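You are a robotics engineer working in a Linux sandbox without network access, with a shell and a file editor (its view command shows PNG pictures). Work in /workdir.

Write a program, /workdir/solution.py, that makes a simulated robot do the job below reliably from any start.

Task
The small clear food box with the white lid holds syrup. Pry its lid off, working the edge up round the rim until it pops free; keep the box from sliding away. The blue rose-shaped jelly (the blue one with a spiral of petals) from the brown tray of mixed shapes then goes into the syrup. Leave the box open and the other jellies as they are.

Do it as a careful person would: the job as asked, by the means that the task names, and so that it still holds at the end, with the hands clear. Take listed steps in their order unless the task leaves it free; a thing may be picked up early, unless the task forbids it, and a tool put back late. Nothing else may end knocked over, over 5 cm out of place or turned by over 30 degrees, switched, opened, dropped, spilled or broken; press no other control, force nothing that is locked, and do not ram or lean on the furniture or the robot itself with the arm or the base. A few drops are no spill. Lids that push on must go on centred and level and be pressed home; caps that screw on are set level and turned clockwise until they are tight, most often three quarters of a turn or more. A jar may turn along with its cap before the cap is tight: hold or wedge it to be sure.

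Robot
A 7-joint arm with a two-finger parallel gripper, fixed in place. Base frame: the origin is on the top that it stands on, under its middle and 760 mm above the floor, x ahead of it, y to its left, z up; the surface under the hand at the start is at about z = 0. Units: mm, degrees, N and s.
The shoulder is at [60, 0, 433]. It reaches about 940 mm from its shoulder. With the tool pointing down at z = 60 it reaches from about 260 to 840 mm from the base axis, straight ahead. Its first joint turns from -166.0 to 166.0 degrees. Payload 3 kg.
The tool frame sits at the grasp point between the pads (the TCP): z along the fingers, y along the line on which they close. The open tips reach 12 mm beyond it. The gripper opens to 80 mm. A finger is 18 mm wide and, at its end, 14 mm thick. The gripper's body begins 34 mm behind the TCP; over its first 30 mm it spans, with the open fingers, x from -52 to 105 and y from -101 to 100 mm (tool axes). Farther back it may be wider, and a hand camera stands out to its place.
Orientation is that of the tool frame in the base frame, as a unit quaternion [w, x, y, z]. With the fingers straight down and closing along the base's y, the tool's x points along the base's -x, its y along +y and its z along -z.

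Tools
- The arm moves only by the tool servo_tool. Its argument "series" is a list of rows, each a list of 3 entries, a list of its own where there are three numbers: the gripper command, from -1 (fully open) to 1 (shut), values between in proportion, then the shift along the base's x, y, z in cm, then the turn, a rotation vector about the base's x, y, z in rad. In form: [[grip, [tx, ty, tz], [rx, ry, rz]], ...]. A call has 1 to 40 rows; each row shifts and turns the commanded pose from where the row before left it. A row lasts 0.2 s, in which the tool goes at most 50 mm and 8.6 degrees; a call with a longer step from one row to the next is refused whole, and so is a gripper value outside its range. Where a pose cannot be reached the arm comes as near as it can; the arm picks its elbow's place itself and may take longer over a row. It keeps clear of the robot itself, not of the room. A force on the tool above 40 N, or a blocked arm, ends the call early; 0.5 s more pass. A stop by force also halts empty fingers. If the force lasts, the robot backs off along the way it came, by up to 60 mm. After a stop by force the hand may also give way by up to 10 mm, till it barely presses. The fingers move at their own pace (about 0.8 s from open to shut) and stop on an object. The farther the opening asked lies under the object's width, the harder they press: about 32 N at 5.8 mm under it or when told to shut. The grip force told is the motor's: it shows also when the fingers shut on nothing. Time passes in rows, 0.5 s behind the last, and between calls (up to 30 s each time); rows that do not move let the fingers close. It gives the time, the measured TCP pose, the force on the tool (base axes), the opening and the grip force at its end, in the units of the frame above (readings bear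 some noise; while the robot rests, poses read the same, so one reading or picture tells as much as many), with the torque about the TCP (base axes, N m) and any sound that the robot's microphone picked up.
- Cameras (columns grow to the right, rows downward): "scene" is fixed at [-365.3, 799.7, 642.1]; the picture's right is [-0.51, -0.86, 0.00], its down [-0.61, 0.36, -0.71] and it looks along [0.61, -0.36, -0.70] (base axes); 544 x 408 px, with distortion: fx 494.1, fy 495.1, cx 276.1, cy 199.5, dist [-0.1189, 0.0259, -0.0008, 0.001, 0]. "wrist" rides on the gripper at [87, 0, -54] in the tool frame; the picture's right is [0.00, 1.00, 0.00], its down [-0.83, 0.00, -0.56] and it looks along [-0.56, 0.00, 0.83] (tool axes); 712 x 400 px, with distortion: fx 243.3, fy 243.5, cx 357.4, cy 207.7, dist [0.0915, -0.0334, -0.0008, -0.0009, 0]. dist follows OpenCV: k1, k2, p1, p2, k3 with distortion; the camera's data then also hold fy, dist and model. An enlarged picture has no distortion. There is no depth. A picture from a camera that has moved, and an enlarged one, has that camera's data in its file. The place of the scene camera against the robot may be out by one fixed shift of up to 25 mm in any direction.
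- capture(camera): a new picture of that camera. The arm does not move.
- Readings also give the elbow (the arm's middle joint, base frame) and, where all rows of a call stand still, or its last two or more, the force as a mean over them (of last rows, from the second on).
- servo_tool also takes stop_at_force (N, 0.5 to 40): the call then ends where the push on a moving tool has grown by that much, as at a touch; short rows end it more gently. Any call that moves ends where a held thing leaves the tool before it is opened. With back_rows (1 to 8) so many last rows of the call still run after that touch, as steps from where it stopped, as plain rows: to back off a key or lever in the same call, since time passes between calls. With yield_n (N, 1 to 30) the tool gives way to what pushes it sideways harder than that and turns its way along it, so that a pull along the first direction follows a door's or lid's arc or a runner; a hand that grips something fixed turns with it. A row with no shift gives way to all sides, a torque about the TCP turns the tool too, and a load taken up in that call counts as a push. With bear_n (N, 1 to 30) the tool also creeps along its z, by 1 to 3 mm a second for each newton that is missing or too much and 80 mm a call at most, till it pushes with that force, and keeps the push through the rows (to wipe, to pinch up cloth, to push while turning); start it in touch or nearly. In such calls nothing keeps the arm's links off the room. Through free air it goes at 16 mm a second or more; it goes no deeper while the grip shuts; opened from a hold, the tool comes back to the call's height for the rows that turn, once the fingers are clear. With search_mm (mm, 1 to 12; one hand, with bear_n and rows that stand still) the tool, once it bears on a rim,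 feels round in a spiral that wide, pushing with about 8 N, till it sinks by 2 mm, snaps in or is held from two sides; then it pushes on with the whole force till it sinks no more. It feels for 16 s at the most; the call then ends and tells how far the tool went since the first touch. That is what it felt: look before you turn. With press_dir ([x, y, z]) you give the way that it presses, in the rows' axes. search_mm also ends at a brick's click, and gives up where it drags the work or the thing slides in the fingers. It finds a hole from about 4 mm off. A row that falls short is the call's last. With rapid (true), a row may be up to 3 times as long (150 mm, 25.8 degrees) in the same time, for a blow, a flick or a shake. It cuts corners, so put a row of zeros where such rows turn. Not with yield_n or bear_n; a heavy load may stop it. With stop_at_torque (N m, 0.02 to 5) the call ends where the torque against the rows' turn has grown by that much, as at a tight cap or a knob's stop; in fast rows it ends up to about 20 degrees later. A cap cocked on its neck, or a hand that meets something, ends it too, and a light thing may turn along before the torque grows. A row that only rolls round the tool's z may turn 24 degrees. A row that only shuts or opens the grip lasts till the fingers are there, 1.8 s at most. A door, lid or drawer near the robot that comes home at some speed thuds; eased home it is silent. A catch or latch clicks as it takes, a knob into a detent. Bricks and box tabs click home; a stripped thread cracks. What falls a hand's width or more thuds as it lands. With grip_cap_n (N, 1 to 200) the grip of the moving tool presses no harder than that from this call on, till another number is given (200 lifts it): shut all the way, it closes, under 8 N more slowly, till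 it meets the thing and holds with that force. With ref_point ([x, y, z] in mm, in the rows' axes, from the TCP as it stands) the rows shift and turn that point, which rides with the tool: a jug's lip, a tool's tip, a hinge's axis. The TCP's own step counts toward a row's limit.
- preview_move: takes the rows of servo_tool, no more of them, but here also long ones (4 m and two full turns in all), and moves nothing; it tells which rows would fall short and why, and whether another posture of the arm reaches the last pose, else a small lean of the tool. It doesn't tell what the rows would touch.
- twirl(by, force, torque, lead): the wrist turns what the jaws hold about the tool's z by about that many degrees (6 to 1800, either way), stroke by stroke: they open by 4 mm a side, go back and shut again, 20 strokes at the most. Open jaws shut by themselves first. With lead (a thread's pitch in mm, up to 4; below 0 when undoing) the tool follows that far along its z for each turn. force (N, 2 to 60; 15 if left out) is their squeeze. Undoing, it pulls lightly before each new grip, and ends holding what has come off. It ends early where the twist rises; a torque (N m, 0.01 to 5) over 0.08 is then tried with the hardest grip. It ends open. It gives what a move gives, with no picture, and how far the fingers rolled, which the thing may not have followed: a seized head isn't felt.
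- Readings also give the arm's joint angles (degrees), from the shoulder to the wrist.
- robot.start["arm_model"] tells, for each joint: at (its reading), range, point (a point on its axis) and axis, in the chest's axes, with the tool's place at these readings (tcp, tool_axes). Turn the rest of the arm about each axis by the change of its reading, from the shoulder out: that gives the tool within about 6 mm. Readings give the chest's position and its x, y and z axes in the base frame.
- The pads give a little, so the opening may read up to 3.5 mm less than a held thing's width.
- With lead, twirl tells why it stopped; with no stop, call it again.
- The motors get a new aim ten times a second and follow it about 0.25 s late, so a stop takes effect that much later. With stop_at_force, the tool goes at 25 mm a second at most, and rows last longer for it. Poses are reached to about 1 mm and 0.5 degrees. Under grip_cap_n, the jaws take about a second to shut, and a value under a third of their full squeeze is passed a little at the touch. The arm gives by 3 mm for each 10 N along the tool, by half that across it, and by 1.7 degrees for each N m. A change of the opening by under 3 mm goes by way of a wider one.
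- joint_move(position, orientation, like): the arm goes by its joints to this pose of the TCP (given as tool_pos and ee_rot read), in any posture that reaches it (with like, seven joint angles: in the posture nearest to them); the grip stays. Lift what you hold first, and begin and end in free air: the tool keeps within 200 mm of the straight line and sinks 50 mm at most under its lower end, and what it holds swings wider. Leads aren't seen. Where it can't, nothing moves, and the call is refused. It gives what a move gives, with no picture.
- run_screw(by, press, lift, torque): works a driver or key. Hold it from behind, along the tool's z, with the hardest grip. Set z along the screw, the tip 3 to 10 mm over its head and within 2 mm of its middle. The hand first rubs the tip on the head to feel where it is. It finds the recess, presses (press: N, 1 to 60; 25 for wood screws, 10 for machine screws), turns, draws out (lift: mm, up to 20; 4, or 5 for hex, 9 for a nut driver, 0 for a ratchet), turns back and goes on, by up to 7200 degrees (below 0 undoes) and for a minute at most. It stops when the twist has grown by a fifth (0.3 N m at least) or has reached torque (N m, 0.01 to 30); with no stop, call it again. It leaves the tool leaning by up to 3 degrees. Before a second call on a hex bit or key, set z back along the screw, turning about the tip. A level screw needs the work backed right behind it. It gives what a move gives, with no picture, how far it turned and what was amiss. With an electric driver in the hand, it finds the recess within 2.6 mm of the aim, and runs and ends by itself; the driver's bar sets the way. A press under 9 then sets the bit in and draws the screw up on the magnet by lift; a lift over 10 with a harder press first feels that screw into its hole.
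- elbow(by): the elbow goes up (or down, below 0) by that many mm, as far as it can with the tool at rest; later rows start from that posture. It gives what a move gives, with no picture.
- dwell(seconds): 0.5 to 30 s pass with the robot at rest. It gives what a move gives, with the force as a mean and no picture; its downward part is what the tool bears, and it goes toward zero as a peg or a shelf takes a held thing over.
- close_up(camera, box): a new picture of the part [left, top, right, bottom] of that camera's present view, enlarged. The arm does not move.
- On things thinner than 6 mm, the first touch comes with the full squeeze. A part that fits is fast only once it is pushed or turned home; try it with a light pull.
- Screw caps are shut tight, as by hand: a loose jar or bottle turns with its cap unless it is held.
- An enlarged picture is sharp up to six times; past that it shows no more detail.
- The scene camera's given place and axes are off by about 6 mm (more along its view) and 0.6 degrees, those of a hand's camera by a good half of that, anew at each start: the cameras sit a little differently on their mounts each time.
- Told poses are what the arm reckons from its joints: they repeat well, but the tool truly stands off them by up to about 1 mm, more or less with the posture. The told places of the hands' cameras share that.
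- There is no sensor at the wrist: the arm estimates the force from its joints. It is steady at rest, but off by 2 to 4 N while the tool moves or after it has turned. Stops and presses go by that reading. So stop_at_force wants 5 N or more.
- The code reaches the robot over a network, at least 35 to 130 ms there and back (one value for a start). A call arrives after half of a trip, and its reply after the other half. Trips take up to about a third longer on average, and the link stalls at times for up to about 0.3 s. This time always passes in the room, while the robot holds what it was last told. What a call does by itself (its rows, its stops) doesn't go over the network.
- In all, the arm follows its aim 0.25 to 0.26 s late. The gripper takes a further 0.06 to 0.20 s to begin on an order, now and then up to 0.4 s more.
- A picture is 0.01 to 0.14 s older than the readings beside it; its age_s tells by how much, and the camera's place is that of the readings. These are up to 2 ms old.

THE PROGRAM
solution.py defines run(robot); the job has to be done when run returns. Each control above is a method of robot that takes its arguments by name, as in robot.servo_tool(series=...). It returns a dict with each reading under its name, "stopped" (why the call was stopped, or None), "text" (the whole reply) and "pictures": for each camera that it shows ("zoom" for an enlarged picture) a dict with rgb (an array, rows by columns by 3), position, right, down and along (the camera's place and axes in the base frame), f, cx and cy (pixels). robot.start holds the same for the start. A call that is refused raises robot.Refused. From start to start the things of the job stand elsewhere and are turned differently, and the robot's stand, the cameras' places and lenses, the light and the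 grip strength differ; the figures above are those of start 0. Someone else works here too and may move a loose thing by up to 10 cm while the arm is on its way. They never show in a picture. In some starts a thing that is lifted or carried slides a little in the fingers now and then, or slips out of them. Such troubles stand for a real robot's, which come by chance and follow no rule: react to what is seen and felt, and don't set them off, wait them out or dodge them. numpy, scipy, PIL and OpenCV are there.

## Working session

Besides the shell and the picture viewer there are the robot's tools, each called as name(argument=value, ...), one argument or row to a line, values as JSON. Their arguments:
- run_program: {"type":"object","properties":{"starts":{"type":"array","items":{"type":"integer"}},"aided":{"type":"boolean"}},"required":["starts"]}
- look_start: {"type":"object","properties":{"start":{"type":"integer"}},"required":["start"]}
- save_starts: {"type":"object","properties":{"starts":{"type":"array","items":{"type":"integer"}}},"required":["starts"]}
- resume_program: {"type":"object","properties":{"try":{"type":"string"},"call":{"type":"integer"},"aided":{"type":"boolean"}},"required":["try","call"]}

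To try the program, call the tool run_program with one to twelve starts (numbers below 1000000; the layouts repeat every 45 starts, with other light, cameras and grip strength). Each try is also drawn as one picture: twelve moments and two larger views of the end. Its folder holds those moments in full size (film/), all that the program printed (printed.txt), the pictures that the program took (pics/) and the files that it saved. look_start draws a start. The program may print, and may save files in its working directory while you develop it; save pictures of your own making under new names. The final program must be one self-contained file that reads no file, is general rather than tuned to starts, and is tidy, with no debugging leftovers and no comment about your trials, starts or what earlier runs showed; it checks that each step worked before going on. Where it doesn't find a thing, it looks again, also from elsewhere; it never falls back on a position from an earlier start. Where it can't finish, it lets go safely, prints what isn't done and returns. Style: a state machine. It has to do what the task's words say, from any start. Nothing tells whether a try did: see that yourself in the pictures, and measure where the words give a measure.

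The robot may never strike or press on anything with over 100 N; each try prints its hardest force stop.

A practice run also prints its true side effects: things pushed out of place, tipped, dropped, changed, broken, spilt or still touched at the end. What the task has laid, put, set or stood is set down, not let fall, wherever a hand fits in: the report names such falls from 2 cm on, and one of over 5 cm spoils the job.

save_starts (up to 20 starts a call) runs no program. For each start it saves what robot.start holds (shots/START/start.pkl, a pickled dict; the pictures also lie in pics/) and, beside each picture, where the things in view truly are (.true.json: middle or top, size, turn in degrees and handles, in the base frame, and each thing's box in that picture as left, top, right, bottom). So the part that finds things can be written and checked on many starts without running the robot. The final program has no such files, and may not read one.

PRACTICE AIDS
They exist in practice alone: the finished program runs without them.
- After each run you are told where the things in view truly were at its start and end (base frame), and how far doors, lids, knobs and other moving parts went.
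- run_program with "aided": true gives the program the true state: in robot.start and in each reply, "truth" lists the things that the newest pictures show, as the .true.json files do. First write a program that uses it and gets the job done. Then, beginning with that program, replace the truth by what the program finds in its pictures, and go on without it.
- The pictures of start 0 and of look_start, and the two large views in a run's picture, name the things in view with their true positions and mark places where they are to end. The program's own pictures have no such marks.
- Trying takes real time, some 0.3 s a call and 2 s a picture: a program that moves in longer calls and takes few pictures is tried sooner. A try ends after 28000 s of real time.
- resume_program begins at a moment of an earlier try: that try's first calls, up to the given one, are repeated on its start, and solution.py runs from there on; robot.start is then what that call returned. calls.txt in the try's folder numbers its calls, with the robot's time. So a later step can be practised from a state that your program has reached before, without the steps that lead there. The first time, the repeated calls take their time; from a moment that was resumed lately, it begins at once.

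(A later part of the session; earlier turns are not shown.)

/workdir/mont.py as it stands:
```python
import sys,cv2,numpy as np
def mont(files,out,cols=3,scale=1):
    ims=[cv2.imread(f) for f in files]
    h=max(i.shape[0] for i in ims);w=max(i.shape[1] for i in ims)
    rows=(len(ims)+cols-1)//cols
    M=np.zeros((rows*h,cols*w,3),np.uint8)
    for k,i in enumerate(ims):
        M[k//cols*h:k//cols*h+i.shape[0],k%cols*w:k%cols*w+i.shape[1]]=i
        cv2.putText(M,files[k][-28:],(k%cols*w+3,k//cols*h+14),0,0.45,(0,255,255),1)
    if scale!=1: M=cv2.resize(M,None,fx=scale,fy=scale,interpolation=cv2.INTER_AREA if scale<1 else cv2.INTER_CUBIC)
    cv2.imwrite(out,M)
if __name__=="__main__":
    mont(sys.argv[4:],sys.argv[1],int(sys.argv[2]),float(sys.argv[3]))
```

View /workdir/runs/031_start42/film.png

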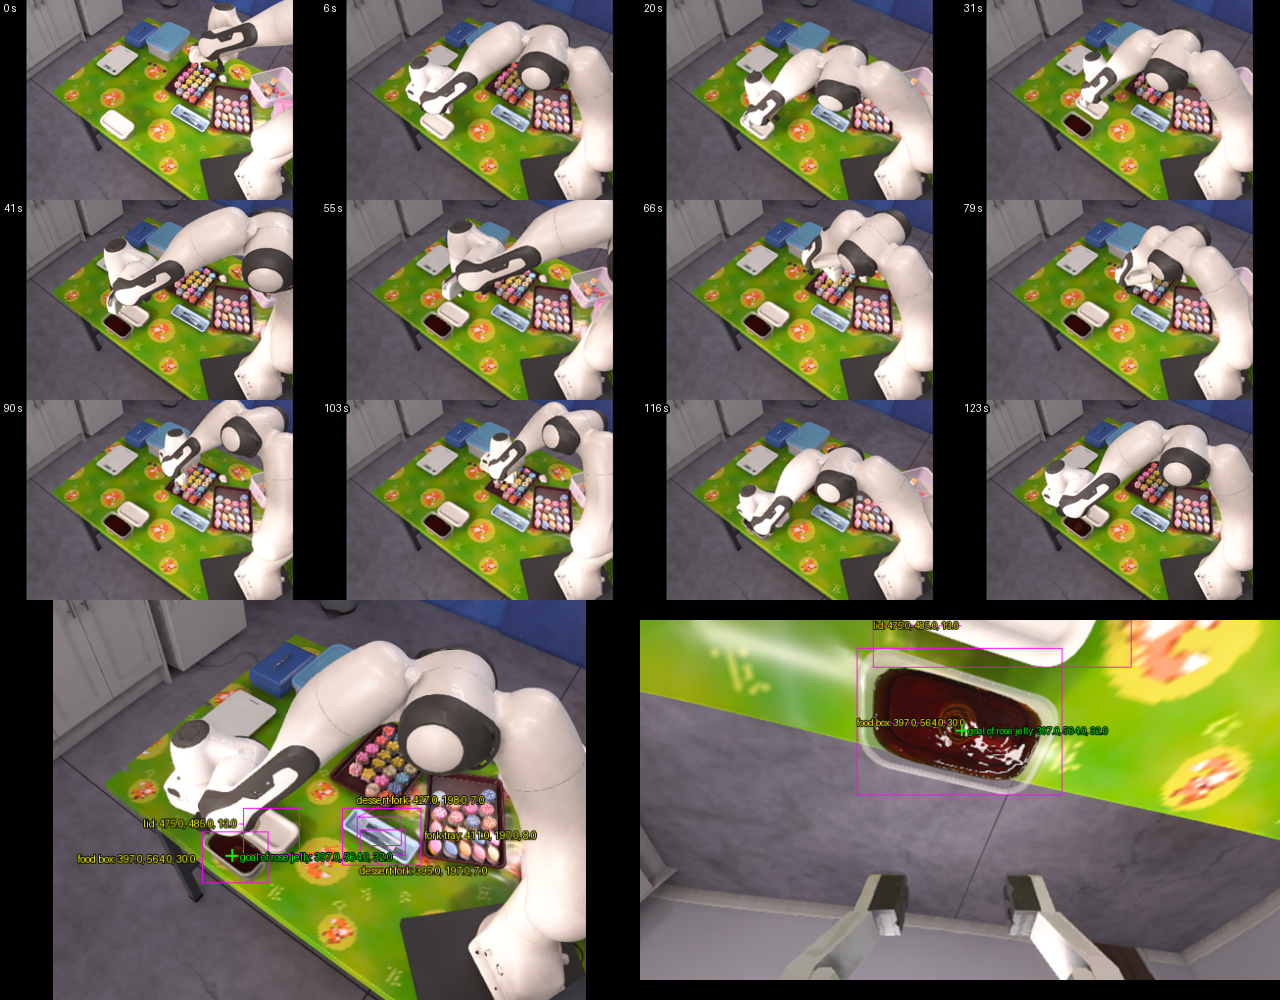

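View /workdir/runs/031_start43/film.png

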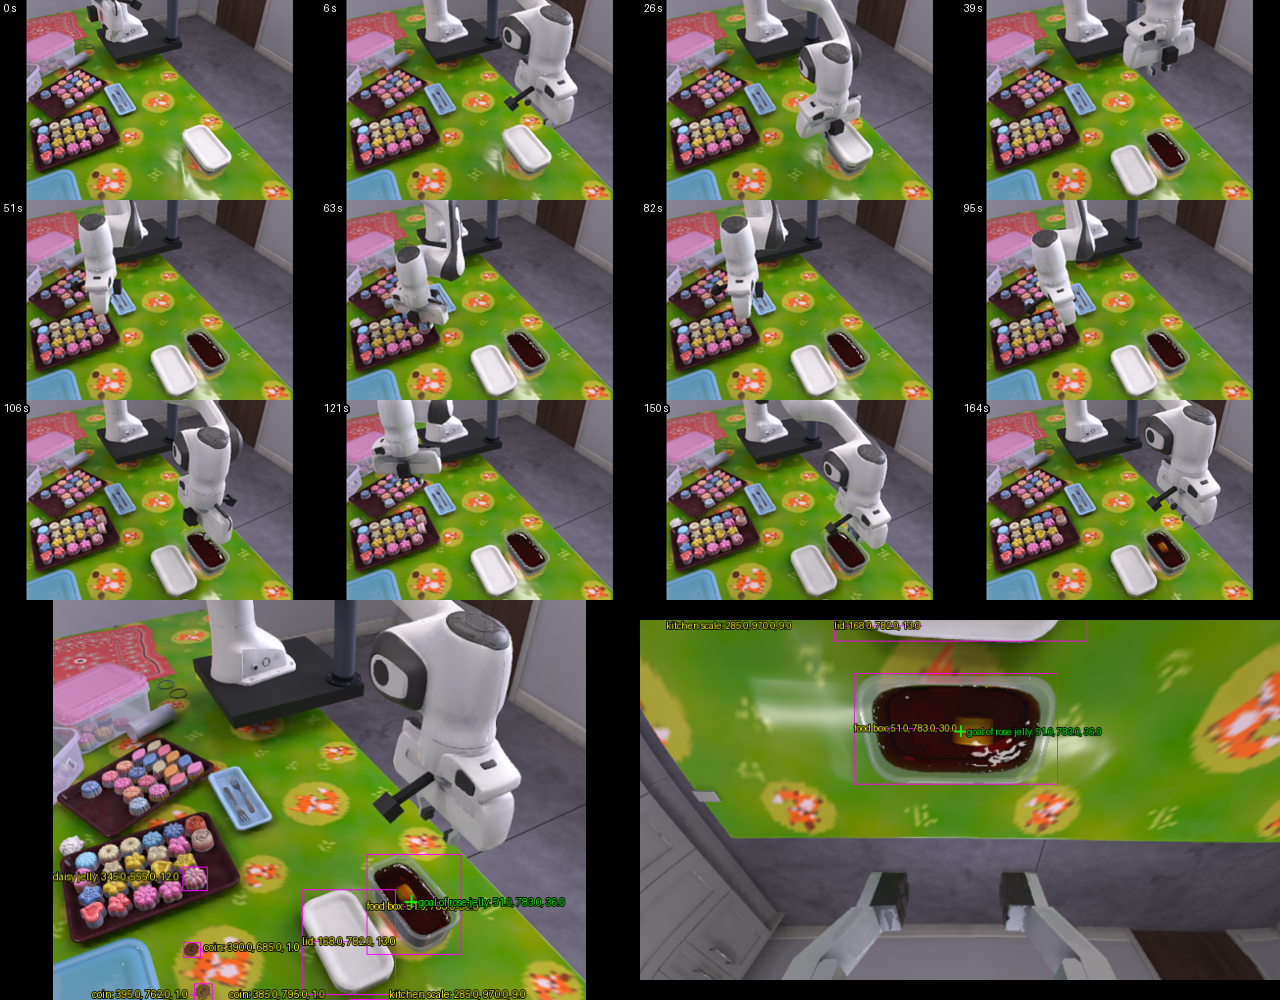

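```bash
cd /workdir && python3 mont.py v/d.png 4 0.5 $(ls runs/031_start43/pics/*.png | tail -12) $(ls runs/031_start42/pics/*.png | tail -4)
```

```text
(no output)
```

View /workdir/v/d.png

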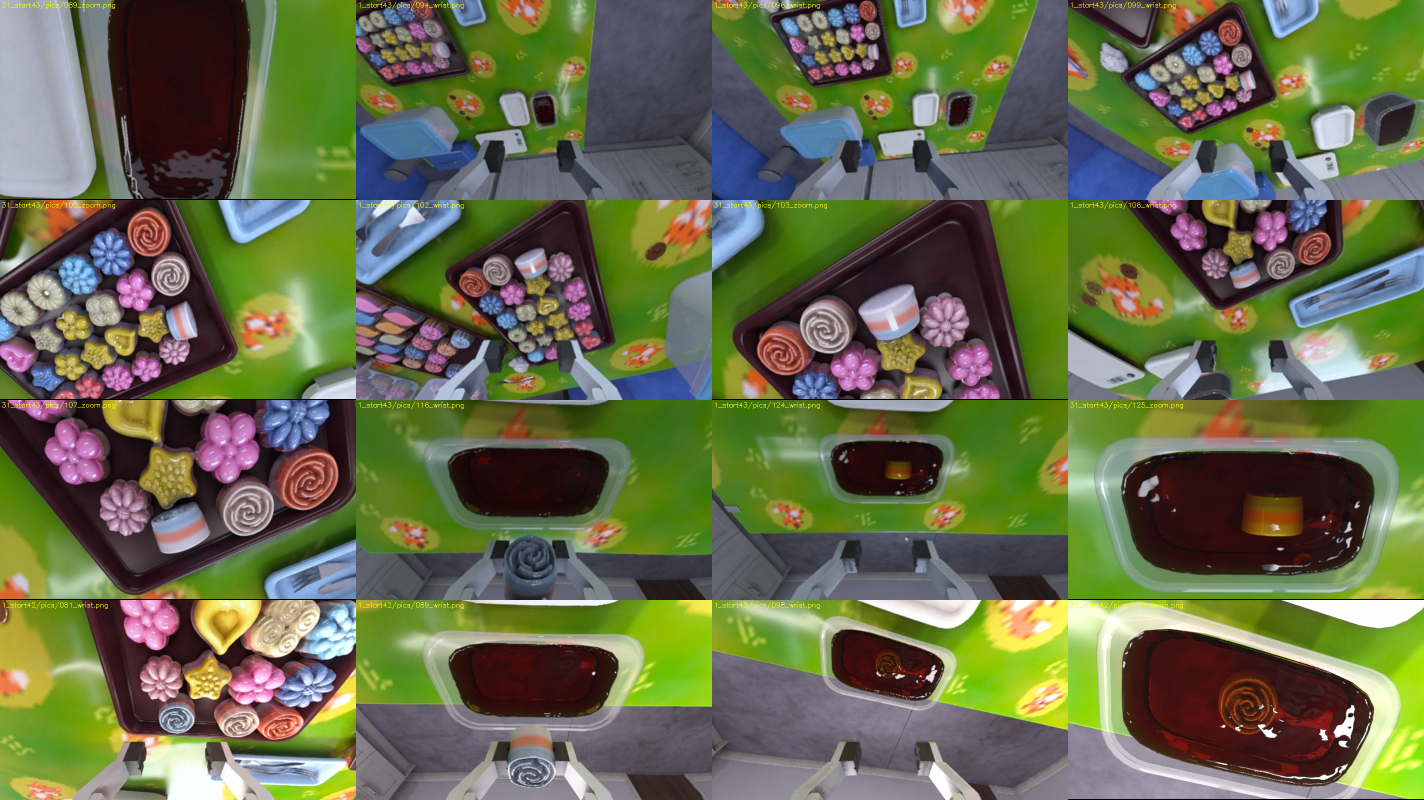

